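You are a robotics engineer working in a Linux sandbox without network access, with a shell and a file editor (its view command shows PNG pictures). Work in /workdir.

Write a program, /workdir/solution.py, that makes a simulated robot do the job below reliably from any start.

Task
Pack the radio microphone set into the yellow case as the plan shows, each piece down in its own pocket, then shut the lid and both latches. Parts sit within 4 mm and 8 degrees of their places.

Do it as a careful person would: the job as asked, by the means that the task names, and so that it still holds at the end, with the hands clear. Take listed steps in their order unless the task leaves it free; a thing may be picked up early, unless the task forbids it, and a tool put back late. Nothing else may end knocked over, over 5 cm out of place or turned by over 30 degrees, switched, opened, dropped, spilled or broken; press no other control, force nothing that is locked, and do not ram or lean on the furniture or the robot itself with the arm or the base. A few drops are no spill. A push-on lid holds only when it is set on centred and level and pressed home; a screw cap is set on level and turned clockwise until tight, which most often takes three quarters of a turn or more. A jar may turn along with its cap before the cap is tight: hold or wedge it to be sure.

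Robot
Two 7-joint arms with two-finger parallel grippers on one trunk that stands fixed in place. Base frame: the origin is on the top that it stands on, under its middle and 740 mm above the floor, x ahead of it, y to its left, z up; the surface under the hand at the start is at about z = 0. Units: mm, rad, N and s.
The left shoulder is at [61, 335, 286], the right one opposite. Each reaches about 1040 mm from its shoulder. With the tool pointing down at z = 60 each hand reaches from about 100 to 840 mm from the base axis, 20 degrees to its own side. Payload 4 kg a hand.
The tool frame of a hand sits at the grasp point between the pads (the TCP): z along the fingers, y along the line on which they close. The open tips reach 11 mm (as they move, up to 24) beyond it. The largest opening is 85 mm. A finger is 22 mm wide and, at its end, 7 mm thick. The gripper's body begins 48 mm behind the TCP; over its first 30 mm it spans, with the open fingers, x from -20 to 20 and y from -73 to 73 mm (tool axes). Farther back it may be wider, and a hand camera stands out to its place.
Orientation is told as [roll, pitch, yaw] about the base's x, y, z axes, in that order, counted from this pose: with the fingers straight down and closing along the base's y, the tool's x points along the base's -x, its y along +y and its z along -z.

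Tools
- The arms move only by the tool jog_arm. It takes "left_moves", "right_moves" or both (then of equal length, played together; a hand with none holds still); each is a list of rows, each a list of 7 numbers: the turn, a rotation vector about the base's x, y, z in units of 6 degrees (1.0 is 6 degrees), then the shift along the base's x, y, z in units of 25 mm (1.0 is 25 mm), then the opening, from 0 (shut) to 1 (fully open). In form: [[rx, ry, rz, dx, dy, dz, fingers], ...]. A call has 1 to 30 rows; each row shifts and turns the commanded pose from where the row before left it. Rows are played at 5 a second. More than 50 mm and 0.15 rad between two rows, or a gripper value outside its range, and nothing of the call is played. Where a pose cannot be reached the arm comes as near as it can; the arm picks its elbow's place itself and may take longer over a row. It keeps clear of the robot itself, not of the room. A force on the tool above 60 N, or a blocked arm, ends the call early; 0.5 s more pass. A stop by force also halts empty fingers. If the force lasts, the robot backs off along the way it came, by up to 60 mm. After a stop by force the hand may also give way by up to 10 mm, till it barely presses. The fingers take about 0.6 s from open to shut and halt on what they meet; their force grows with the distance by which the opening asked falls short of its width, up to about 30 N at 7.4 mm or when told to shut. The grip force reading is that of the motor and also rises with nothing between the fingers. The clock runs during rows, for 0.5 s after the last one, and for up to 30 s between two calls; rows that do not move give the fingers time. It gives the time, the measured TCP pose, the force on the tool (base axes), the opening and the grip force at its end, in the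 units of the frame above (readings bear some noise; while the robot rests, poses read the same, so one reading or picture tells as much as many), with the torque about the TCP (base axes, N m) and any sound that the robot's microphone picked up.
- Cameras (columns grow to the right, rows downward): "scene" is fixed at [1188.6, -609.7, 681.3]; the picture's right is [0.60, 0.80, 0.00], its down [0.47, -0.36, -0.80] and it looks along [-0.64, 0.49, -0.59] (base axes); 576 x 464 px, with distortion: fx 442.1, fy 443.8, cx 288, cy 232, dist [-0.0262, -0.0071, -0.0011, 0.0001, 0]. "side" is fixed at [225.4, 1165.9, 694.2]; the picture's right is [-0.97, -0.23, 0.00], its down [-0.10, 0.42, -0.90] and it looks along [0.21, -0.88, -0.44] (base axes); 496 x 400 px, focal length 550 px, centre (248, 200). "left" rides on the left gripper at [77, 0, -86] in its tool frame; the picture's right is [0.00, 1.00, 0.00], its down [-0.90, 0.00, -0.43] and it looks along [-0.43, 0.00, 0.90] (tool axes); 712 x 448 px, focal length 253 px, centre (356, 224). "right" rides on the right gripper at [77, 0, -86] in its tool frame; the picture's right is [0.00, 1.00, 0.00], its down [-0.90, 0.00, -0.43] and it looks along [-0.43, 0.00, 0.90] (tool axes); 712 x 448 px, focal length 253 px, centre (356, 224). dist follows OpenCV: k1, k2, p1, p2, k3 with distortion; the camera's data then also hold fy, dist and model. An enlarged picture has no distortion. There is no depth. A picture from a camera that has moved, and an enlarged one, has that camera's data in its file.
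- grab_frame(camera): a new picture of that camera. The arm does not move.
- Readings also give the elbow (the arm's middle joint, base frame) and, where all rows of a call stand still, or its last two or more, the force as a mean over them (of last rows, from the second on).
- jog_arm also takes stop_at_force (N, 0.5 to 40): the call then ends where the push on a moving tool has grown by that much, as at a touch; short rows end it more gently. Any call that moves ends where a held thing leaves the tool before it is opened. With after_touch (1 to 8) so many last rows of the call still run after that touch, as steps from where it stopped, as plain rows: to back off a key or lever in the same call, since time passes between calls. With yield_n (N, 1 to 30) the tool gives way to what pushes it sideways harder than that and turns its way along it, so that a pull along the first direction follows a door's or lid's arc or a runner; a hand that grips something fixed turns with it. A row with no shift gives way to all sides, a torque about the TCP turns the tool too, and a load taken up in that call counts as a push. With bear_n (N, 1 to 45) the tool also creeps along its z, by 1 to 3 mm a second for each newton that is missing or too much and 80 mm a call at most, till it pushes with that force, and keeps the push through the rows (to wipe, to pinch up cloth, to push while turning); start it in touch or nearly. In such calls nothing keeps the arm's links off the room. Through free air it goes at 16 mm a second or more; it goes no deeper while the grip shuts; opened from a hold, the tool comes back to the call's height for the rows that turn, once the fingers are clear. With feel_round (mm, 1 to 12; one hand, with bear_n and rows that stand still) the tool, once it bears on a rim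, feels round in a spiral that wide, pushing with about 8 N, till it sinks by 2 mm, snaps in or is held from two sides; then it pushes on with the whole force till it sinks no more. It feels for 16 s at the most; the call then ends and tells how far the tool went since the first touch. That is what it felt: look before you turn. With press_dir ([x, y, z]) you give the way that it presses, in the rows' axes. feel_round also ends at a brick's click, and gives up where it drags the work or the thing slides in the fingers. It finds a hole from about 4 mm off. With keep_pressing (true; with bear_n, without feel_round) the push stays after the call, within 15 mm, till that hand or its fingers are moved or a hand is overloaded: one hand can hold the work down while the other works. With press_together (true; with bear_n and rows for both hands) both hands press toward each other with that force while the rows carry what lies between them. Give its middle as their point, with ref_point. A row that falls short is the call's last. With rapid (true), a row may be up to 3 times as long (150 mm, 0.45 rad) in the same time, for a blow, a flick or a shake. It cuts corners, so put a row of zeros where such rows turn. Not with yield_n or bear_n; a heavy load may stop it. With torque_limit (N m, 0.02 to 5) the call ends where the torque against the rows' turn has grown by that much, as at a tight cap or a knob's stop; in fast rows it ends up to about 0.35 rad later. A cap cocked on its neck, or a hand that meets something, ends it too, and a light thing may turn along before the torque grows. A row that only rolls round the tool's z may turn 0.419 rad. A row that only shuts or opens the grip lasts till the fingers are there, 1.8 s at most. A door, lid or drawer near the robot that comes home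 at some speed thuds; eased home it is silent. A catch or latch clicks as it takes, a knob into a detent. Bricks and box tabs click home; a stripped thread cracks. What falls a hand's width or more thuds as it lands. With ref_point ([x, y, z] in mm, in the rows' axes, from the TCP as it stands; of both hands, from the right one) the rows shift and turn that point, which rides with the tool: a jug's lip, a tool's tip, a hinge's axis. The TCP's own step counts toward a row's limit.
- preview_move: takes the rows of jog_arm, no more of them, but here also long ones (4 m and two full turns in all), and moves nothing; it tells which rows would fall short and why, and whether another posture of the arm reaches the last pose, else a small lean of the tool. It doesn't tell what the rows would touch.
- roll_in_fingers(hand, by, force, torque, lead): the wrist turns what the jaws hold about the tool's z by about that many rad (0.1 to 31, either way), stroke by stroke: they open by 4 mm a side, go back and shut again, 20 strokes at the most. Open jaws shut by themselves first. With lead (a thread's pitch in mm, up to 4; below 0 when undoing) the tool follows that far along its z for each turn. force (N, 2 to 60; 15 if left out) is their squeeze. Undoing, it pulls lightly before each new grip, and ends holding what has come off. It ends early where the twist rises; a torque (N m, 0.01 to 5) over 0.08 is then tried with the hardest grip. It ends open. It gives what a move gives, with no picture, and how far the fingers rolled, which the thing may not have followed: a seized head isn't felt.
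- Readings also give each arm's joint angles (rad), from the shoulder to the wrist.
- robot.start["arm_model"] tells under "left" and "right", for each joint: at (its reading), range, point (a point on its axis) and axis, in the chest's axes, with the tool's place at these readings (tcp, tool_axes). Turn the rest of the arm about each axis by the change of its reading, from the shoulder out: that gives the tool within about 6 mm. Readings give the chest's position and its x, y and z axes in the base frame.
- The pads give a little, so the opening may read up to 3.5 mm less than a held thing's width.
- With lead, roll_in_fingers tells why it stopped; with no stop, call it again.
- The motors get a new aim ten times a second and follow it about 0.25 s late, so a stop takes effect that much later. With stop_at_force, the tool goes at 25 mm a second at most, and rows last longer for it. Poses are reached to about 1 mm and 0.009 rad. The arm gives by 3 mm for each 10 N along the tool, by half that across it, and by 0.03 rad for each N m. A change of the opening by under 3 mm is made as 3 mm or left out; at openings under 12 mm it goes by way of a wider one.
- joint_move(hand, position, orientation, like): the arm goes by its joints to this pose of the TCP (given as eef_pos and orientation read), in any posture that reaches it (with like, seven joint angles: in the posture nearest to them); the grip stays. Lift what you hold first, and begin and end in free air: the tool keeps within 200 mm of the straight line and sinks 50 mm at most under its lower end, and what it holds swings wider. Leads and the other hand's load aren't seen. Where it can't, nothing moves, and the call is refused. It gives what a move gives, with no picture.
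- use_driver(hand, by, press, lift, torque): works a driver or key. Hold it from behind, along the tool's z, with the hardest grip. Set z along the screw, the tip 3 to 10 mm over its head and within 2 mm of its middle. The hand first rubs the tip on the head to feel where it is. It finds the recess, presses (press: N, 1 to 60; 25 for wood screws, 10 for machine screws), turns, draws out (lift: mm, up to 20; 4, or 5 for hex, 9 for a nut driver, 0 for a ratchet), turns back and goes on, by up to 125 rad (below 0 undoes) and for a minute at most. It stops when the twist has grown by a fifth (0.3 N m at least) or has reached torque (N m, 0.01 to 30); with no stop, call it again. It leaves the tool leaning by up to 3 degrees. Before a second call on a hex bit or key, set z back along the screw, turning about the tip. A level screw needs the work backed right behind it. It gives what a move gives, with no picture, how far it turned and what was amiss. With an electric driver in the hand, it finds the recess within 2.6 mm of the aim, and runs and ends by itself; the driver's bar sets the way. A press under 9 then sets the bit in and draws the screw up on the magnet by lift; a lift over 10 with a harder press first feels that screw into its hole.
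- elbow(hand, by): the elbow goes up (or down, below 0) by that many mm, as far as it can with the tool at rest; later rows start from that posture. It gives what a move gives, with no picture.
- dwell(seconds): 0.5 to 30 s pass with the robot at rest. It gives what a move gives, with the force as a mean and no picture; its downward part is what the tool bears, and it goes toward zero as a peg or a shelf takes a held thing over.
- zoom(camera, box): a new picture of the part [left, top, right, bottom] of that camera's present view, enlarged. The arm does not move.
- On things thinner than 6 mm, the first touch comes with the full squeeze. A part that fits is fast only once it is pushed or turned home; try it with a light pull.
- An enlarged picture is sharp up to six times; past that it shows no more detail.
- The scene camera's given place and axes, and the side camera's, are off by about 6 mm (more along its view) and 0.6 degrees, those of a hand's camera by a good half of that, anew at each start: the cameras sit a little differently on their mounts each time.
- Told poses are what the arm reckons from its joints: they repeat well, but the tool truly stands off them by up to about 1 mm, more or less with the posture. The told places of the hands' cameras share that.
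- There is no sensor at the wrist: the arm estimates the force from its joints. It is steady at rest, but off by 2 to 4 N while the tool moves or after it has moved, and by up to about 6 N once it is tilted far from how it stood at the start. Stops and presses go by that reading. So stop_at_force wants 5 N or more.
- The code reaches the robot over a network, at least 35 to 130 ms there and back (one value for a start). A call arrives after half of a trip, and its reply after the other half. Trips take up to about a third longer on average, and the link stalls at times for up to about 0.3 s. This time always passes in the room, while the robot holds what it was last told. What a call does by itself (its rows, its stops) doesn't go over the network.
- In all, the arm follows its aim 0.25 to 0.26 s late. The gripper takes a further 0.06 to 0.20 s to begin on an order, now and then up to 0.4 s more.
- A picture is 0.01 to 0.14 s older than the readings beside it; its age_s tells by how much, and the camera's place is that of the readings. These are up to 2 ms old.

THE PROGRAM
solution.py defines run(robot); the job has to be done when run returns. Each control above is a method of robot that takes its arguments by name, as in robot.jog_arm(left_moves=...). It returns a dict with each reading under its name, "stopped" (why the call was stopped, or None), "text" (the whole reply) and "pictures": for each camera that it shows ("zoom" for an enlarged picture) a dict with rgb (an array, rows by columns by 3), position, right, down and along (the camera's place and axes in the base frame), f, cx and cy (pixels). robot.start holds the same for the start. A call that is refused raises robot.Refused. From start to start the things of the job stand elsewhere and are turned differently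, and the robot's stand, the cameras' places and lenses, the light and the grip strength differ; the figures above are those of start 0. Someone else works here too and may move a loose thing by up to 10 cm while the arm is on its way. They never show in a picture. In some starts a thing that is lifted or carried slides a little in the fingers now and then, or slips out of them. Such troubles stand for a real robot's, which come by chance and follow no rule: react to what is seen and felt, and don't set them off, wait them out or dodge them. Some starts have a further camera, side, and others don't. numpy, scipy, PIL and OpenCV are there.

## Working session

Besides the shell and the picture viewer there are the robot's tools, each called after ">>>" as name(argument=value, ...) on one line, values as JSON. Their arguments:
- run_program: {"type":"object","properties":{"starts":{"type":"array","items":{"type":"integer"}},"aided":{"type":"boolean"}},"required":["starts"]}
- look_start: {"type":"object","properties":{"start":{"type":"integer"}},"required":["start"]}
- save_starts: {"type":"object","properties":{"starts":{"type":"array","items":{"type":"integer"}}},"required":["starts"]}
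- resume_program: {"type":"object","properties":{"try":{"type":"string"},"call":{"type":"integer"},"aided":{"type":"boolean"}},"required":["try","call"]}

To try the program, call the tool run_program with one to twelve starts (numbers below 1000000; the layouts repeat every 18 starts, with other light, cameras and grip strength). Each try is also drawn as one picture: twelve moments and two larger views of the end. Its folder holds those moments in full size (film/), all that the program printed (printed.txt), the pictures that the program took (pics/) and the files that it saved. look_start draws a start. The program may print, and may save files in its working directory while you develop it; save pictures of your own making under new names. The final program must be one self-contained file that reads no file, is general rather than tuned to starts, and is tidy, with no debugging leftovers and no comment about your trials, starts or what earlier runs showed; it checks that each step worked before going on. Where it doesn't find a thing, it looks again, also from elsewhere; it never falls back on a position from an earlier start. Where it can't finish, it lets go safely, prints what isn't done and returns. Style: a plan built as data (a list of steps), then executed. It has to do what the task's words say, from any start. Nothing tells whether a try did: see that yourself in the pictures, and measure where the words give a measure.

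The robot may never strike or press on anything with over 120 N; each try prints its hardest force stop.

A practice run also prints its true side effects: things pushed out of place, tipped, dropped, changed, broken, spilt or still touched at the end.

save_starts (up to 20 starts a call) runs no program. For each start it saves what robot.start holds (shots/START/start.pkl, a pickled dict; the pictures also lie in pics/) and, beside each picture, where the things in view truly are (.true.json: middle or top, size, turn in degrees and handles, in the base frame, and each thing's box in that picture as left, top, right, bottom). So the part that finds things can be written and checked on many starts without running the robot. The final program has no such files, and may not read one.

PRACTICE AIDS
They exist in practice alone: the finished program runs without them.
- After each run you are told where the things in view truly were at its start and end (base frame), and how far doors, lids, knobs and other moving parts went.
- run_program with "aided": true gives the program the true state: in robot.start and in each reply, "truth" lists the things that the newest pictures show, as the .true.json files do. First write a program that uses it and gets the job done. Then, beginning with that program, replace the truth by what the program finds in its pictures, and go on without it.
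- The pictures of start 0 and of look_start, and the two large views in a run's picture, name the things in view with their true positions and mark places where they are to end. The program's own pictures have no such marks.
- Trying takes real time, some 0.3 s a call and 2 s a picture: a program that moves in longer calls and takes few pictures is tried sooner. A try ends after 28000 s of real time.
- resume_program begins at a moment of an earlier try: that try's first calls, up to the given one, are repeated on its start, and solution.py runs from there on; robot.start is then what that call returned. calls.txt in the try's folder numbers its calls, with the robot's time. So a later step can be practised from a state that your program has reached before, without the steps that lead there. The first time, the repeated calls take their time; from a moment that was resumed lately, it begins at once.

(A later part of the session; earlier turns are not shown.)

View /workdir/out/m.png

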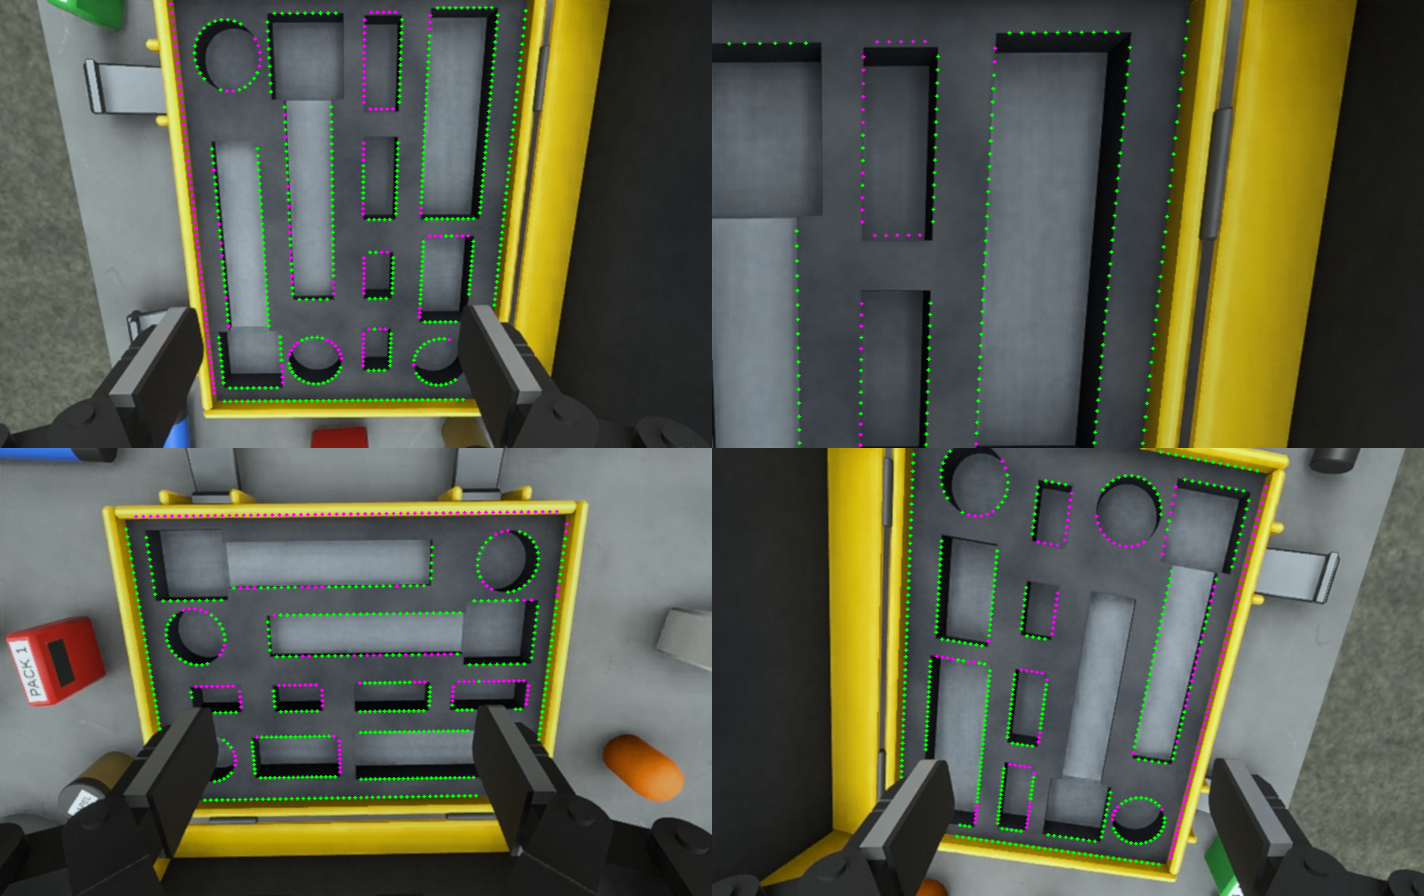

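```bash
cd /workdir && ls -la src dev && cat src/0_head.py src/a_geometry.py src/b_things.py
```

```text
dev:
total 116
drwxr-xr-x 2 agent agent 4096 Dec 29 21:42 .
drwxr-xr-x 9 agent agent 4096 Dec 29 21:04 ..
-rw-r--r-- 1 agent agent 2298 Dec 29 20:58 base.py
-rw-r--r-- 1 agent agent 1317 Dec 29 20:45 ex1.py
-rw-r--r-- 1 agent agent 1882 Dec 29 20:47 ex2.py
-rw-r--r-- 1 agent agent 2982 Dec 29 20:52 ex3.py
-rw-r--r-- 1 agent agent 1988 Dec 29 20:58 ex4.py
-rw-r--r-- 1 agent agent 3003 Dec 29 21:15 ex5.py
-rw-r--r-- 1 agent agent 2154 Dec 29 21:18 ex6.py
-rw-r--r-- 1 agent agent 1834 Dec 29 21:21 ex7.py
-rw-r--r-- 1 agent agent  563 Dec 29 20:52 k1.py
-rw-r--r-- 1 agent agent 2005 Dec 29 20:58 kin0.py
-rw-r--r-- 1 agent agent  788 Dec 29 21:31 lib.py
-rw-r--r-- 1 agent agent  792 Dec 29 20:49 m1.py
-rw-r--r-- 1 agent agent 3588 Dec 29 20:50 m2.py
-rw-r--r-- 1 agent agent  890 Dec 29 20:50 m3.py
-rw-r--r-- 1 agent agent 1557 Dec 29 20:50 m4.py
-rw-r--r-- 1 agent agent 1063 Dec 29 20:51 m5.py
-rw-r--r-- 1 agent agent 2416 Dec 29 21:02 m6.py
-rw-r--r-- 1 agent agent 1056 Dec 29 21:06 m7.py
-rw-r--r-- 1 agent agent  875 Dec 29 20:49 mont.py
-rw-r--r-- 1 agent agent  778 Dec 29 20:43 summ.py
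-rw-r--r-- 1 agent agent  833 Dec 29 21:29 t1.py
-rw-r--r-- 1 agent agent 2493 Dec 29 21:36 t2.py
-rw-r--r-- 1 agent agent 1836 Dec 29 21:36 t3.py
-rw-r--r-- 1 agent agent 1528 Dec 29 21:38 t4.py
-rw-r--r-- 1 agent agent 2176 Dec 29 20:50 tools.py
-rw-r--r-- 1 agent agent 1554 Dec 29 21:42 v1.py
-rw-r--r-- 1 agent agent  704 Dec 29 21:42 vis.py

src:
total 68
drwxr-xr-x 2 agent agent  4096 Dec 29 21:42 .
drwxr-xr-x 9 agent agent  4096 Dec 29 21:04 ..
-rw-r--r-- 1 agent agent   273 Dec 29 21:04 0_head.py
-rw-r--r-- 1 agent agent  7240 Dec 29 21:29 a_geometry.py
-rw-r--r-- 1 agent agent  6315 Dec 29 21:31 b_things.py
-rw-r--r-- 1 agent agent 11197 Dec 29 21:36 c_arm.py
-rw-r--r-- 1 agent agent  7263 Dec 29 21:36 d_grasps.py
-rw-r--r-- 1 agent agent 11548 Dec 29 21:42 e_pictures.py
-rw-r--r-- 1 agent agent  6169 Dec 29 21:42 f_outlines.py
"""Packs the radio microphone set into the yellow case, then shuts the lid and both latches."""

import itertools
import time
from collections import namedtuple

import cv2
import numpy as np
from scipy.optimize import minimize
from scipy.spatial.transform import Rotation
# ---------------------------------------------------------------- geometry

DOWN = np.diag([-1.0, 1.0, -1.0])       # the tool's axes at orientation [0, 0, 0]
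UP = np.array([0.0, 0.0, 1.0])
LENS = np.array([77.0, 0.0, -86.0])     # a hand camera's place in its tool frame
FULL_OPENING = 85.0


def turn(roll=0.0, pitch=0.0, yaw=0.0):
    return Rotation.from_euler("xyz", [roll, pitch, yaw]).as_matrix()


def spin(vector):
    return Rotation.from_rotvec(vector).as_matrix()


def wrap(angle):
    return (angle + np.pi) % (2 * np.pi) - np.pi


def unit(vector):
    return vector / np.maximum(np.linalg.norm(vector, axis=-1, keepdims=True), 1e-9)


class Frame:
    """A rigid placement; calling it maps local points to the outer frame."""

    def __init__(self, origin=(0, 0, 0), axes=None):
        self.origin = np.array(origin, float)
        self.axes = np.eye(3) if axes is None else np.array(axes, float)

    @staticmethod
    def flat(x, y, yaw, z=0.0):
        return Frame((x, y, z), turn(yaw=yaw))

    @staticmethod
    def of_tool(pose):
        return Frame(pose[:3], turn(*pose[3:]) @ DOWN)

    def __call__(self, points):
        return np.asarray(points, float) @ self.axes.T + self.origin

    def __matmul__(self, inner):
        return Frame(self(inner.origin), self.axes @ inner.axes)

    def inverse(self):
        return Frame(-self.origin @ self.axes, self.axes.T)

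    def local(self, points):
        return (np.asarray(points, float) - self.origin) @ self.axes

    def shifted(self, shift):
        return Frame(self.origin + shift, self.axes)

    @property
    def yaw(self):
        return np.arctan2(self.axes[1, 0], self.axes[0, 0])

    def tool_pose(self, near_yaw=0.0):
        """[x, y, z, roll, pitch, yaw] of a tool in this frame."""
        roll, pitch, yaw = Rotation.from_matrix(self.axes @ DOWN).as_euler("xyz")
        return np.r_[self.origin, roll, pitch, near_yaw + wrap(yaw - near_yaw)]


def shifted(pose, shift):
    return np.r_[pose[:3] + shift, pose[3:]]


def tool_axes(poses):
    return Rotation.from_euler("xyz", poses[:, 3:]).as_matrix() @ DOWN


def between(poses, stride=20.0, swing=0.1):
    """Closely spaced poses along straight legs through the given ones."""
    out = [np.array(poses[:1], float)]
    for a, b in zip(poses, poses[1:]):
        count = max(np.linalg.norm(b[:3] - a[:3]) / stride, np.abs(b[3:] - a[3:]).sum() / swing, 1)
        out.append(np.linspace(a, b, int(np.ceil(count)) + 1)[1:])
    return np.concatenate(out)


Solid = namedtuple("Solid", "name frame half round")


def block(name, frame, low, high, round=False):
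    """A box, or an upright cylinder, between two corners in a frame."""
    low, high = np.array(low, float), np.array(high, float)
    return Solid(name, frame @ Frame((low + high) / 2), (high - low) / 2, round)


def rod(name, a, b, radius):
    """A cylinder between two points."""
    a, b = np.array(a, float), np.array(b, float)
    along = unit(b - a)
    across = unit(np.cross(along, np.eye(3)[np.argmin(np.abs(along))]))
    frame = Frame((a + b) / 2, np.c_[across, np.cross(along, across), along])
    return Solid(name, frame, np.array([radius, radius, np.linalg.norm(b - a) / 2]), True)


class Solids:
    """A set of obstacles that answers distance and line-of-sight questions."""

    def __init__(self, solids):
        self.solids = list(solids)
        self.centre = np.array([s.frame.origin for s in self.solids], np.float32).reshape(-1, 3)
        self.axes = np.array([s.frame.axes for s in self.solids], np.float32).reshape(-1, 3, 3)
        self.half = np.array([s.half for s in self.solids], np.float32).reshape(-1, 3)
        self.extent = np.einsum("mij,mj->mi", np.abs(self.axes), self.half)

    def clearance(self, centres, radii, far=40.0):
        """The least gap to each set of spheres (sets, spheres, 3), up to `far`."""
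        points = centres.reshape(-1, 3).astype(np.float32)
        radii = np.broadcast_to(radii, centres.shape[:2]).ravel().astype(np.float32)
        x, y, z = np.ascontiguousarray(points.T)
        reach = radii + np.float32(far)
        gaps = np.full(len(points), far, np.float32)
        for solid, centre, axes, half, extent in zip(self.solids, self.centre, self.axes, self.half, self.extent):
            near = np.flatnonzero((np.abs(z - centre[2]) - extent[2] < reach) & (np.abs(x - centre[0]) - extent[0] < reach)
                                  & (np.abs(y - centre[1]) - extent[1] < reach))
            if len(near):
                local = np.abs((points[near] - centre) @ axes)
                if solid.round:
                    local[:, :2] = np.hypot(local[:, :1], local[:, 1:2]) * np.float32([1, 0])
                over = local - half
                gap = np.linalg.norm(np.maximum(over, 0), axis=1) + np.minimum(over.max(1), 0)
                gaps[near] = np.minimum(gaps[near], gap - radii[near])
        return gaps.reshape(centres.shape[:2]).min(1)

    def hide(self, eye, points, spare=1.5):
        """Which points are out of sight from the eye."""
        start = np.einsum("mi,mij->mj", eye - self.centre, self.axes)
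        way = np.einsum("ni,mij->nmj", points - eye, self.axes) + 1e-9
        one, two = (-self.half - start) / way, (self.half - start) / way
        enter, leave = np.minimum(one, two).max(2), np.maximum(one, two).min(2)
        limit = 1 - spare / np.linalg.norm(points - eye, axis=1)
        return ((enter < leave) & (leave > 0) & (enter < limit[:, None])).any(1)


def tip_reach(opening):
    """How far the finger tips reach beyond the TCP at an opening."""
    return np.sqrt(57.5 ** 2 - (opening / 2 - 5.7) ** 2) - 33.0


def chain(a, b, radius, count):
    return np.c_[np.linspace(a, b, count), np.full(count, radius)]


def hand_spheres(opening):
    """Spheres (x, y, z, radius) in the tool frame that fill the gripper, its camera and the wrist."""
    half, tip = opening / 2, tip_reach(opening)
    crank = np.radians(33.3) - np.arcsin((half - 5.7) / 57.5)
    knuckle = np.array([0, 30.6 + 31.7 * np.cos(crank), -83.5 + 31.7 * np.sin(crank)])
    heel = np.array([0, half + 25.5, tip - 51])
    quarter = np.concatenate([
        chain((7.7, half + 3.5, tip - 3.3), (7.7, half + 3.5, tip - 35), 3.7, 8),
        chain((4, half + 7, tip - 21), (5, half + 8, tip - 33), 5.5, 3),
        chain((11, half + 9, tip - 43), heel + (11, 0, 2), 7.5, 3),
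        chain(heel + (11, 3, -6), knuckle + (11, 0, 0), 8, 4),
        chain((13, half + 6, tip - 52), (13, 13, -77), 7, 4),
        chain((5, 45, -82), (5, 28, -84), 12, 2),
    ])
    fingers = np.concatenate([quarter * (sx, sy, 1, 1) for sx in (1, -1) for sy in (1, -1)])
    tips = np.array([(0, side * (half + 3.5), tip - 3.5, 3.7) for side in (1, -1)])
    body = np.concatenate([
        chain((0, -17, -82), (0, 17, -82), 22, 3),
        chain((0, 0, -110), (0, 0, -130), 40, 2),
        chain((0, 0, -160), (0, 0, -310), 43, 7),
        chain((-40, 0, -94), (-40, 0, -112), 17, 2),
        chain((82, 0, -97), (82, 0, -97), 20, 1),
        chain((62, 0, -110), (45, 0, -120), 11, 2),
        chain((66, -34, -150), (66, 34, -150), 17, 5),
        chain((42, -32, -150), (42, 32, -150), 17, 2),
    ])
    return np.concatenate([fingers, tips, body])
# ---------------------------------------------------------------- the set, the case, the plan and the stand
# Case frame: origin on the table under the case's middle, x along the hinge, -y toward the latches.
# Piece frame: origin in the piece's middle, z up and x along its print (a microphone's head at +x).

FOAM_TOP, POCKET_FLOOR, CHANNEL_FLOOR, RIM = 46.0, 25.0, 37.5, 62.0
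LID_OPEN, LATCH_OPEN = np.radians(100), np.radians(70)
LID_DEPTH = 48.0
SHEET_LEAN = np.radians(62)
MIC_RADIUS = 15.0

Kind = namedtuple("Kind", "name form size tint bevel label text")
RECEIVER = Kind("receiver", "box", (140, 42, 64), "pale", 3.0, (60, 16), "RECEIVER")
ADAPTER = Kind("mains adapter", "box", (70, 36, 56), "pale", 3.0, None, "12 V")
RED_PACK = Kind("red belt pack", "box", (58, 22, 66), "red", 2.6, (46.4, 13.6), "PACK 1")
BLUE_PACK = Kind("blue belt pack", "box", (58, 22, 66), "blue", 2.6, (46.4, 13.6), "PACK 2")
CELL = Kind("spare cell", "box", (36, 20, 58), "green", 2.4, (28.8, 12.4), "3.7 V")
TIN = Kind("lapel tin", "round", (42, 42, 52), "gold", 0.0, (28.5, 14), "LAPEL")
WINDSHIELD = Kind("windshield", "round", (42, 42, 60), "orange", 0.0, None, None)
RED_MIC = Kind("red microphone", "mic", (202, 48, 42), "red", 0.0, None, None)
BLUE_MIC = Kind("blue microphone", "mic", (202, 48, 42), "blue", 0.0, None, None)
THE_SET = [RED_MIC, BLUE_MIC, RED_PACK, BLUE_PACK, CELL, CELL, WINDSHIELD, WINDSHIELD, RECEIVER, ADAPTER, TIN]

Pocket = namedtuple("Pocket", "name kinds x y yaw")
POCKETS = [
    Pocket("rear microphone pocket", (RED_MIC, BLUE_MIC), -40.7, -29.2, np.pi),
    Pocket("front microphone pocket", (BLUE_MIC, RED_MIC), 41.6, -83.2, 0.0),
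    Pocket("right windshield pocket", (WINDSHIELD,), 118.7, -29.1, 0.0),
    Pocket("left windshield pocket", (WINDSHIELD,), -117.8, -83.2, 0.0),
    Pocket("adapter pocket", (ADAPTER,), 46.6, 77.0, 0.0),
    Pocket("tin pocket", (TIN,), 120.8, 77.0, 0.0),
    Pocket("receiver pocket", (RECEIVER,), -74.9, 77.0, 0.0),
    Pocket("outer cell pocket", (CELL,), 108.7, 23.0, 0.0),
    Pocket("inner cell pocket", (CELL,), 42.4, 23.0, 0.0),
    Pocket("outer belt pack pocket", (RED_PACK, BLUE_PACK), -113.5, 23.0, 0.0),
    Pocket("inner belt pack pocket", (BLUE_PACK, RED_PACK), -33.7, 23.0, 0.0),
]


def seat(pocket):
    """Where a piece sits in its pocket, in the case frame."""
    kind = pocket.kinds[0]
    height = CHANNEL_FLOOR + MIC_RADIUS if kind.form == "mic" else POCKET_FLOOR + kind.size[2] / 2
    return Frame.flat(pocket.x, pocket.y, pocket.yaw, height)


def on_table(kind, x, y, yaw):
    """The frame of a piece that rests on the table the right way up."""
    if kind.form == "mic":
        return Frame((x, y, 19.0), turn(pitch=-0.039, yaw=yaw))
    return Frame.flat(x, y, yaw, kind.size[2] / 2)


class Piece:
    def __init__(self, kind, frame):
        self.kind, self.frame = kind, frame
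        self.pocket = self.seat = None

    def solids(self):
        name, half = self.kind.name, np.array(self.kind.size) / 2
        if self.kind.form == "mic":
            return [rod(name, *self.frame([(x0, 0, 0), (x1, 0, 0)]), radius)
                    for x0, x1, radius in ((-101, 51, MIC_RADIUS), (51, 63, 24), (63, 101, 20))]
        return [block(name, self.frame, -half, half, self.kind.form == "round")]

    def skin(self):
        """Small spheres spread over the piece, in its own frame."""
        spheres = []
        for solid in Piece(self.kind, Frame()).solids():
            grid = np.array(list(itertools.product(*(np.linspace(-1, 1, int(half // 12) + 2) for half in solid.half))))
            if solid.round:
                grid[:, :2] /= np.maximum(np.linalg.norm(grid[:, :2], axis=1, keepdims=True), 1)
            spheres.append(np.c_[solid.frame(grid * (solid.half - 3)), np.full(len(grid), 3.0)])
        return np.concatenate(spheres)


def lid_frame(angle):
    return Frame((0, 125, RIM), turn(roll=-angle))


def latch_frame(x, angle):
    return Frame((x, -131, 22), turn(roll=angle))


class Case:
    def __init__(self, frame):
        self.frame = frame
        self.lid = LID_OPEN
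        self.latches = {100.0: LATCH_OPEN, -100.0: LATCH_OPEN}

    def solids(self):
        base, lid = self.frame, self.frame @ lid_frame(self.lid)
        out = [block("foam", base, (-165, -125, 0), (165, 125, FOAM_TOP - 2)),
               block("lid", lid, (-165, -250, 33), (165, 0, LID_DEPTH + 2)),
               block("lid", lid, (-125, -257, 0), (125, -250, 16)),
               block("tab", lid, (-35, -278, 22), (35, -250, 30))]
        for x0, y0, x1, y1 in ((-165, -125, 165, -118), (-165, 118, 165, 125), (-165, -125, -158, 125), (158, -125, 165, 125)):
            out.append(block("wall", base, (x0, y0, 0), (x1, y1, RIM)))
            out.append(block("lid", lid, (x0, y0 - 125, 0), (x1, y1 - 125, LID_DEPTH)))
        for x, angle in self.latches.items():
            out.append(block("latch", base @ latch_frame(x, angle), (-18, -25, 0), (18, 3, 60)))
            out.append(block("ribs", base, (x - 28, -137, 0), (x + 28, -125, RIM)))
        return out


def sheet_frame(board):
    """The plan's sheet: origin in the middle of its lower edge, y up its face."""
    return board @ Frame((0, -96.5, 0), turn(roll=SHEET_LEAN))


def board_solids(board):
    return [block("plan", sheet_frame(board), (-213, 0, -12), (213, 303, 3)),
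            block("plan", board, (-213, -20, 0), (213, 100, 130)),
            block("plan", board, (-213, 30, 0), (213, 70, 240))]


TABLE = block("table", Frame(), (-2000, -2000, -100), (2000, 2000, 0))
MAST = [rod("mast", (-10, 0, 0), (-10, 0, 120), 50),
        block("mast", Frame(), (-112, -27, 98), (82, 27, 122)),
        rod("mast", (0, 0, 120), (-170, 0, 900), 24)]


class Scene:
    """What is known of the things on the table."""

    def __init__(self):
        self.case = self.board = None
        self.pieces = []
        self.clutter = []

    def solids(self, without=None):
        out = [TABLE, *MAST, *self.clutter]
        out += self.case.solids() if self.case else []
        out += board_solids(self.board) if self.board else []
        for piece in self.pieces:
            if piece.pocket:
                piece.frame = self.case.frame @ piece.seat
            if piece is not without:
                out += piece.solids()
        return out
```

```bash
cd /workdir && cat src/c_arm.py src/d_grasps.py
```

```text
# ---------------------------------------------------------------- arms and routes

WRIST = 310.0                                                       # from the TCP back to the wrist
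JOINT_SPARE = np.array([0.15, 0.1, 0.15, 0.05, 0.15, 0.06, 0.12])   # kept from the ends of the joints' ranges
ELBOW_BEND = 0.3                                                    # the least bend of a stretched arm
LINK_RADIUS = 47.0
ROUTE_GAP, LINK_GAP = 22.0, 10.0

Route = namedtuple("Route", "poses joints")


class Arm:
    """An arm's kinematics, and how its controller follows a path of the tool."""

    def __init__(self, side, start):
        model = start["arm_model"][side]
        chest = Frame(start["chest position"], np.transpose(start["chest axes"]))
        self.at = np.array(model["at"])
        self.points = chest(model["point"])
        self.hinges = unit(np.array(model["axis"]) @ chest.axes.T)
        self.tool = chest @ Frame(model["tcp"], np.transpose(model["tool_axes"]))
        self.low, self.high = np.transpose(model["range"]) + np.outer([1, -1], JOINT_SPARE)
        self.low[3] = ELBOW_BEND
        self.skew = np.cross(np.eye(3), self.hinges[:, None])
        self.square = self.skew @ self.skew
        self.shoulder = np.r_[self.points[0, :2], self.points[1, 2]]
        self.upper, self.fore = np.linalg.norm(np.diff(self.points[1::2], axis=0), axis=1)
        self.base = rod("arm base", self.shoulder * (1, 1, 0), self.shoulder + 50 * UP, 48)
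        self.swing = np.sign(self.hinges[0, 2])                      # the first joint's sense about z
        self.twist = -np.sign(self.hinges[6] @ self.tool.axes[:, 2])  # the last joint's, with the fingers down

    def forward(self, joints):
        """The joints' points and axes, the TCP and the tool's axes."""
        change = (joints - self.at)[:, None, None]
        turns = np.eye(3) + np.sin(change) * self.skew + (1 - np.cos(change)) * self.square
        total = np.empty((8, 3, 3))
        total[0] = np.eye(3)
        for i in range(7):
            np.dot(total[i], turns[i], out=total[i + 1])
        links = np.diff(np.r_[np.zeros((1, 3)), self.points, self.tool.origin[None]], axis=0)
        points = np.cumsum(np.einsum("nij,nj->ni", total, links), axis=0)
        return points[:7], np.einsum("nij,nj->ni", total[:7], self.hinges), points[7], total[7] @ self.tool.axes

    def correction(self, joints, origin, axes):
        """The least change of the joints toward a tool frame, the error before it, and the free motions."""
        points, hinges, tcp, now = self.forward(joints)
        off = axes @ now.T
        error = np.r_[(origin - tcp) / 300, (off - off.T)[[2, 0, 1], [1, 2, 0]] / 2]
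        lever = (tcp - points) / 300
        sweep = hinges[:, [1, 2, 0]] * lever[:, [2, 0, 1]] - hinges[:, [2, 0, 1]] * lever[:, [1, 2, 0]]
        jacobian = np.r_[sweep.T, hinges.T]
        inverse = np.linalg.solve(jacobian @ jacobian.T + 3e-4 * np.eye(6), jacobian).T
        return inverse @ error, np.linalg.norm(error), np.eye(7) - inverse @ jacobian

    def follow(self, joints, poses):
        """The joint angles along closely spaced poses, or None where the arm cannot keep to them."""
        low, high = np.minimum(self.low, joints - 0.02), np.maximum(self.high, joints + 0.02)
        track = []
        for origin, axes in zip(poses[:, :3], tool_axes(poses)):
            change, error, _ = self.correction(joints, origin, axes)
            joints = joints + change
            if error > 0.2 or np.abs(change).max() > 0.35 or (joints < low).any() or (joints > high).any():
                return None
            track.append(joints)
        return np.array(track)

    def bearing(self, pose):
        return np.arctan2(*(self.wrist(pose) - self.shoulder)[1::-1])

    def wrist(self, pose):
        return pose[:3] - WRIST * Frame.of_tool(pose).axes[:, 2]

    def elbow_up(self, poses):
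        """Elbows and wrists at poses with the elbow on top, the arm's stretch, and whether the joints allow it."""
        fingers = tool_axes(poses)[:, :, 2]
        wrists = poses[:, :3] - WRIST * fingers
        stretch = np.linalg.norm(wrists - self.shoulder, axis=1)
        along = unit(wrists - self.shoulder)
        foot = (self.upper ** 2 - self.fore ** 2 + stretch ** 2) / (2 * stretch)
        rise = np.sqrt(np.maximum(self.upper ** 2 - foot ** 2, 0))
        elbows = self.shoulder + foot[:, None] * along + rise[:, None] * unit(UP - along[:, 2:] * along)
        bend = np.arccos(np.clip((unit(elbows - self.shoulder) * unit(wrists - elbows)).sum(1), -1, 1))
        nod = np.arccos(np.clip((unit(wrists - elbows) * fingers).sum(1), -1, 1))
        return elbows, wrists, stretch, (bend > self.low[3] + 0.03) & (bend < self.high[3] - 0.03) & (nod < self.high[5] - 0.02)

    def posture(self, pose):
        """The joint angles with the elbow on top for a pose, or None."""
        bearing, frame = self.bearing(pose), Frame.of_tool(pose)
        for last in (0.0, 2.1, -2.1):
            joints = np.array([self.swing * bearing, 0.5, 0, 1.4, 0, 1.2, last])
            if np.trace(self.forward(joints)[3].T @ frame.axes) < 0.5:
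                continue
            for step in range(40):
                change, error, free = self.correction(joints, frame.origin, frame.axes)
                if step < 32:
                    change = change + free @ (0.4 * np.array([self.swing * bearing - joints[0], 0, -joints[2], 0, 0, 0, 0]))
                joints = joints + change * min(1, 0.4 / max(np.abs(change).max(), 1e-9))
            joints[::2] = wrap(joints[::2])
            if error < 0.01 and (joints > self.low).all() and (joints < self.high).all():
                return joints
        return None

    def solids(self, joints, opening):
        """The whole arm as an obstacle."""
        points, _, tcp, axes = self.forward(joints)
        tool = Frame(tcp, axes)
        corners = [points[1], points[3], points[5], tool((0, 0, -100))]
        links = [rod("arm", a - 30 * unit(b - a), b + 30 * unit(b - a), 50) for a, b in zip(corners, corners[1:])]
        return [self.base, *links,
                block("arm", tool, (-20, -opening / 2 - 14, -45), (20, opening / 2 + 14, tip_reach(opening))),
                block("arm", tool, (-22, -76, -100), (22, 76, -20)),
                block("arm", tool, (0, -52, -170), (103, 52, -76))]


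class Space:
    """The room that one arm has to move in."""

    def __init__(self, arm, solids):
        self.arm = arm
        self.for_links = Solids(solids)
        self.for_hand = Solids([*solids, arm.base])

    def gaps(self, poses, spheres):
        """The clearance of spheres that ride on the tool, at each pose."""
        centres = np.einsum("nij,kj->nki", tool_axes(poses), spheres[:, :3]) + poses[:, None, :3]
        return self.for_hand.clearance(centres, spheres[:, 3])

    def link_gaps(self, elbows, wrists):
        share = np.linspace(0, 1, 13)[:, None]
        upper = self.arm.shoulder + share[3:] * (elbows - self.arm.shoulder)[:, None]
        fore = elbows[:, None] + share[1:] * (wrists - elbows)[:, None]
        return self.for_links.clearance(np.concatenate([upper, fore], axis=1), LINK_RADIUS)

    def arm_gaps(self, poses):
        """The links' clearance at poses with the elbow on top (below 0 where out of reach), and the stretch."""
        elbows, wrists, stretch, allowed = self.arm.elbow_up(poses)
        return np.where(allowed, self.link_gaps(elbows, wrists), -1.0), stretch

    def trace(self, joints, poses):
        """The joint angles after straight legs through poses, or None if the arm jams or its links hit something."""
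        track = self.arm.follow(joints, between(poses))
        if track is None:
            return None
        points = np.array([self.arm.forward(q)[0] for q in np.r_[track[:-1:2], track[-1:]]])
        gaps = self.link_gaps(points[:, 3], points[:, 5])
        return track[-1] if gaps.min() >= min(LINK_GAP, gaps[0] - 1) else None

    def free(self, poses, spheres):
        """Whether the hand keeps well clear on the way; near the ends it may be as close as it is there."""
        way = between(poses)
        gaps = self.arm_gaps(way)[0]
        if gaps.min() < min(LINK_GAP, gaps[0] - 1):
            return False
        gaps = self.gaps(way, spheres)
        run = np.r_[0, np.cumsum(np.linalg.norm(np.diff(way[:, :3], axis=0), axis=1))]
        need = np.minimum(ROUTE_GAP, np.minimum(gaps[0] - 2 + 0.08 * run, gaps[-1] - 2 + 0.08 * (run[-1] - run)))
        return gaps[-1] > 0 and (gaps >= need).all()

    def windings(self, joints, start, goal):
        """The goal with each yaw that the wrist can turn to from here."""
        swing = self.arm.bearing(goal) - self.arm.bearing(start)
        turns = sorted(wrap(goal[5] - start[5]) + 2 * np.pi * np.arange(-1, 2), key=abs)
        return [np.r_[goal[:5], start[5] + by] for by in turns
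                if abs(joints[6] + self.arm.twist * (by - swing)) < np.pi + 0.4]

    def ways(self, start, goal, loaded, count):
        """Lists of corner poses from start to goal: plain ones first, then detours, short and low ones first."""
        def raised(pose, height, along_tool=False):
            way = unit(self.arm.wrist(pose) - pose[:3]) if along_tool else UP
            return shifted(pose, way * max(height - pose[2], 0) / way[2])

        def effort(poses):
            poses = np.array(poses)
            return np.linalg.norm(np.diff(poses[:, :3], axis=0), axis=1).sum() + loaded * 2 * poses[:, 2].max()

        top = max(start[2], goal[2])
        found = [[start, raised(start, h), raised(goal, h), goal] for h in (top, top + 50, 250, 390) if h >= top]
        dice = np.random.default_rng(0)
        for _ in range(count):
            height = dice.uniform(min(start[2], goal[2], 200), 420)
            a, b = (raised(pose, height * dice.choice([1, 1, 0.7, 0]), dice.random() < 0.5) for pose in (start, goal))
            shares = np.sort(dice.uniform(0.1, 0.9, dice.integers(1, 3)))
            aside = dice.normal(0, 130, 2)
            vias = []
            for share, turned in zip(shares, np.sort(np.clip(shares + dice.normal(0, 0.4, len(shares)), 0, 1))):
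                via = np.r_[a[:2] + share * (b[:2] - a[:2]) + aside + dice.normal(0, 70, 2), height, a[3:] + turned * (b[3:] - a[3:])]
                if not loaded:
                    via[3:5] *= dice.integers(2)
                vias.append(via)
            found.append([start, a, *vias, b, goal])
        return [[start, goal]] + sorted(found, key=effort)

    def route(self, joints, start, goal, spheres, loaded=False, detours=150):
        """A clear way that the arm can follow, or None."""
        goals = self.windings(joints, start, goal)
        patience = 10
        for options in zip(*(self.ways(start, end, loaded, detours) for end in goals)):
            for poses in options:
                if self.free(poses, spheres):
                    arrival = self.trace(joints, poses)
                    if arrival is not None:
                        return Route(poses[1:], arrival)
                    patience -= 1
                    if not patience:
                        return None
        return None
# ---------------------------------------------------------------- choosing how to take and place a piece

HOVER = 75.0            # how far above its grasp the hand looks at a piece, and how far it lifts it
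CARRY_BOTTOM = 104.0    # the height of a carried piece's underside over the case
LET_GO = 8.0            # how much wider than the piece the fingers open where they set it down
TILTS = np.radians([0, 12, -12, 24, -24, 35, -35, 45, -45])

Grasp = namedtuple("Grasp", "frame width twist cost")   # the closing fingers turn the piece by twist
Target = namedtuple("Target", "frame floor cost")       # the finger tips have to stay above floor
Transfer = namedtuple("Transfer", "hand piece grasp target opening rise")


def grasp_at(centre, heading, tilt, width, below):
    """The tool frame whose pads straddle a point and reach that far below it."""
    axes = turn(pitch=tilt, yaw=heading) @ DOWN
    beyond = (below - 11 * abs(np.sin(tilt))) / np.cos(tilt)
    return Frame(centre - axes[:, 2] * (tip_reach(width) - beyond), axes)


def grasps(piece, awkward):
    """The ways to take a piece from above, in its own frame; awkward ones turn it on the table first."""
    kind = piece.kind
    length, width, height = kind.size
    twists = (0,)
    if kind.form == "mic":
        centre, below, sides = (15, 0, 0), 8, [(0, 2 * MIC_RADIUS, 0), (180, 2 * MIC_RADIUS, 0)]
    elif kind.form == "round":
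        centre, below = (0, 0, height / 2 - (23 if kind is WINDSHIELD else 12)), 11
        sides = [(heading, width, 0) for heading in range(0, 360, 30)]
    else:
        centre, below, sides = (0, 0, height / 2 - 13), 13, [(0, width, 0), (180, width, 0)]
        sides += [(90, length, 2.5), (270, length, 2.5)] if length <= 70 else []
        twists = (20, -20, 35, -35) if awkward else (0,)
    return [Grasp(grasp_at(np.array(centre, float), np.radians(heading), tilt, span, below + 3 * abs(tilt)),
                  span, np.radians(twist), cost + (tilt / 0.3) ** 2 + abs(twist) / 8)
            for heading, span, cost in sides for tilt in TILTS for twist in twists if not (twist and span > width)]


def seats(case, pocket):
    """The ways a piece fits its pocket; its print reads as on the plan where that can be done."""
    kind = pocket.kinds[0]
    step = {"mic": 360, "box": 180, "round": 90}[kind.form]
    return [Target(case @ seat(pocket) @ Frame.flat(0, 0, np.radians(angle)), FOAM_TOP + 1, 9.0 * bool(angle and kind.text))
            for angle in range(0, 360, step)]


def taking(piece, grasp):
    """The tool's pose at which it takes a piece."""
    return (piece.frame @ Frame.flat(0, 0, grasp.twist) @ grasp.frame).tool_pose()


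def putting(target, tool, width):
    """The tool's pose at which it lets a piece go; tool is its frame in the piece's."""
    frame = target.frame @ tool
    tips = frame([(x, 0, tip_reach(width)) for x in (-11, 11)])
    return shifted(frame.tool_pose(), UP * max(0, target.floor - tips[:, 2].min()))


def over(pose, kind, target):
    """The pose above a place at which a carried piece clears everything in the case."""
    return shifted(pose, UP * (CARRY_BOTTOM - target.frame.origin[2] + kind.size[2] / 2))


def crowding(gap, least):
    return np.where(gap < least, np.inf, 12 / (np.abs(gap) + 1))


def stroke_costs(space, strokes, opening, least):
    """What straight strokes (from, to) cost in closeness and reach; infinite where there is no room."""
    share = np.array([0, 0.12, 0.3, 0.55, 1])[:, None]
    poses = np.concatenate([a + share * (b - a) for a, b in strokes])
    hand = space.gaps(poses, hand_spheres(opening)).reshape(len(strokes), -1).min(1)
    links, stretch = (part.reshape(len(strokes), -1) for part in space.arm_gaps(poses))
    strain = np.maximum(stretch.max(1) - 680, 0) / 20 + np.maximum(300 - stretch.min(1), 0) / 20
    return crowding(hand, least) + 4 * crowding(links.min(1), LINK_GAP + 2) + strain


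def transfers(hand, solids, piece, targets, awkward=False):
    """(cost, transfer) for each way in which the hand has room to take the piece and to set it down."""
    arm, space = hand.arm, Space(hand.arm, solids)
    own, skin = Solids(piece.solids()), piece.skin()
    found = []
    for grasp in grasps(piece, awkward):
        take = taking(piece, grasp)
        if not space.arm.elbow_up(take[None])[3][0]:
            continue
        turned = (piece.frame @ Frame.flat(0, 0, grasp.twist))(skin[:, :3])
        rises = [UP] + ([unit(arm.wrist(take) - take[:3]) / np.cos(take[4])] if abs(take[4]) > 0.1 else [])
        takes = []
        for rise, spare in itertools.product(rises, (28, 15)):
            span = (grasp.width + 22 * abs(np.sin(grasp.twist))) / np.cos(grasp.twist)
            opening = min(span + spare, FULL_OPENING)
            spheres = hand_spheres(opening)
            touch = own.clearance(Frame.of_tool(take)(spheres[:, :3]) + np.outer([0, 12, 25], rise)[:, None], spheres[:, 3])
            lifted = space.for_hand.clearance(turned + np.outer([12, 30, 50, HOVER], rise)[:, None], skin[:, 3])
            if touch.min() > 1 and (lifted.min() > 4 or rise is UP and not grasp.twist):
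                cost = stroke_costs(space, [(take, shifted(take, HOVER * rise))], opening, 3)[0]
                takes.append((cost + 20 / spare + (rise is not UP), opening, rise))
        takes = sorted((option for option in takes if option[0] < np.inf), key=lambda option: option[0])
        if not takes:
            continue
        puts = [putting(target, grasp.frame, grasp.width) for target in targets]
        strokes = [(put, over(put, piece.kind, target)) for put, target in zip(puts, targets)]
        for target, put, cost in zip(targets, puts, stroke_costs(space, strokes, grasp.width + LET_GO, 1.5)):
            cost += grasp.cost + target.cost + np.linalg.norm(take[:3] - arm.shoulder) / 250 + np.linalg.norm(take[:3] - put[:3]) / 100
            if cost < np.inf:
                found.append((cost + takes[0][0], Transfer(hand, piece, grasp, target, *takes[0][1:])))
    return found


def load_spheres(piece, held, opening):
    """The hand with a piece in it; held is the piece's frame in the tool's."""
    skin = piece.skin()
    return np.r_[hand_spheres(opening), np.c_[held(skin[:, :3]), skin[:, 3]]]


def rehearse(transfer, solids):
    """The route to the piece, if the arm can go through the whole transfer from where it is."""
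    hand, piece, grasp = transfer[:3]
    before, after = Space(hand.arm, solids + piece.solids()), Space(hand.arm, solids)
    lift = HOVER * transfer.rise
    way_in = before.route(hand.joints, hand.aim, shifted(taking(piece, grasp), lift), hand_spheres(transfer.opening))
    if way_in is None:
        return None
    hover = way_in.poses[-1]
    joints = after.trace(way_in.joints, [hover, shifted(hover, -lift), hover])
    if joints is None:
        return None
    put = putting(transfer.target, grasp.frame, grasp.width)
    carry = after.route(joints, hover, over(put, piece.kind, transfer.target),
                        load_spheres(piece, grasp.frame.inverse(), grasp.width), loaded=True)
    if carry is None:
        return None
    above = carry.poses[-1]
    return None if after.trace(carry.joints, [above, np.r_[put[:3], above[3:]], above]) is None else way_in
```

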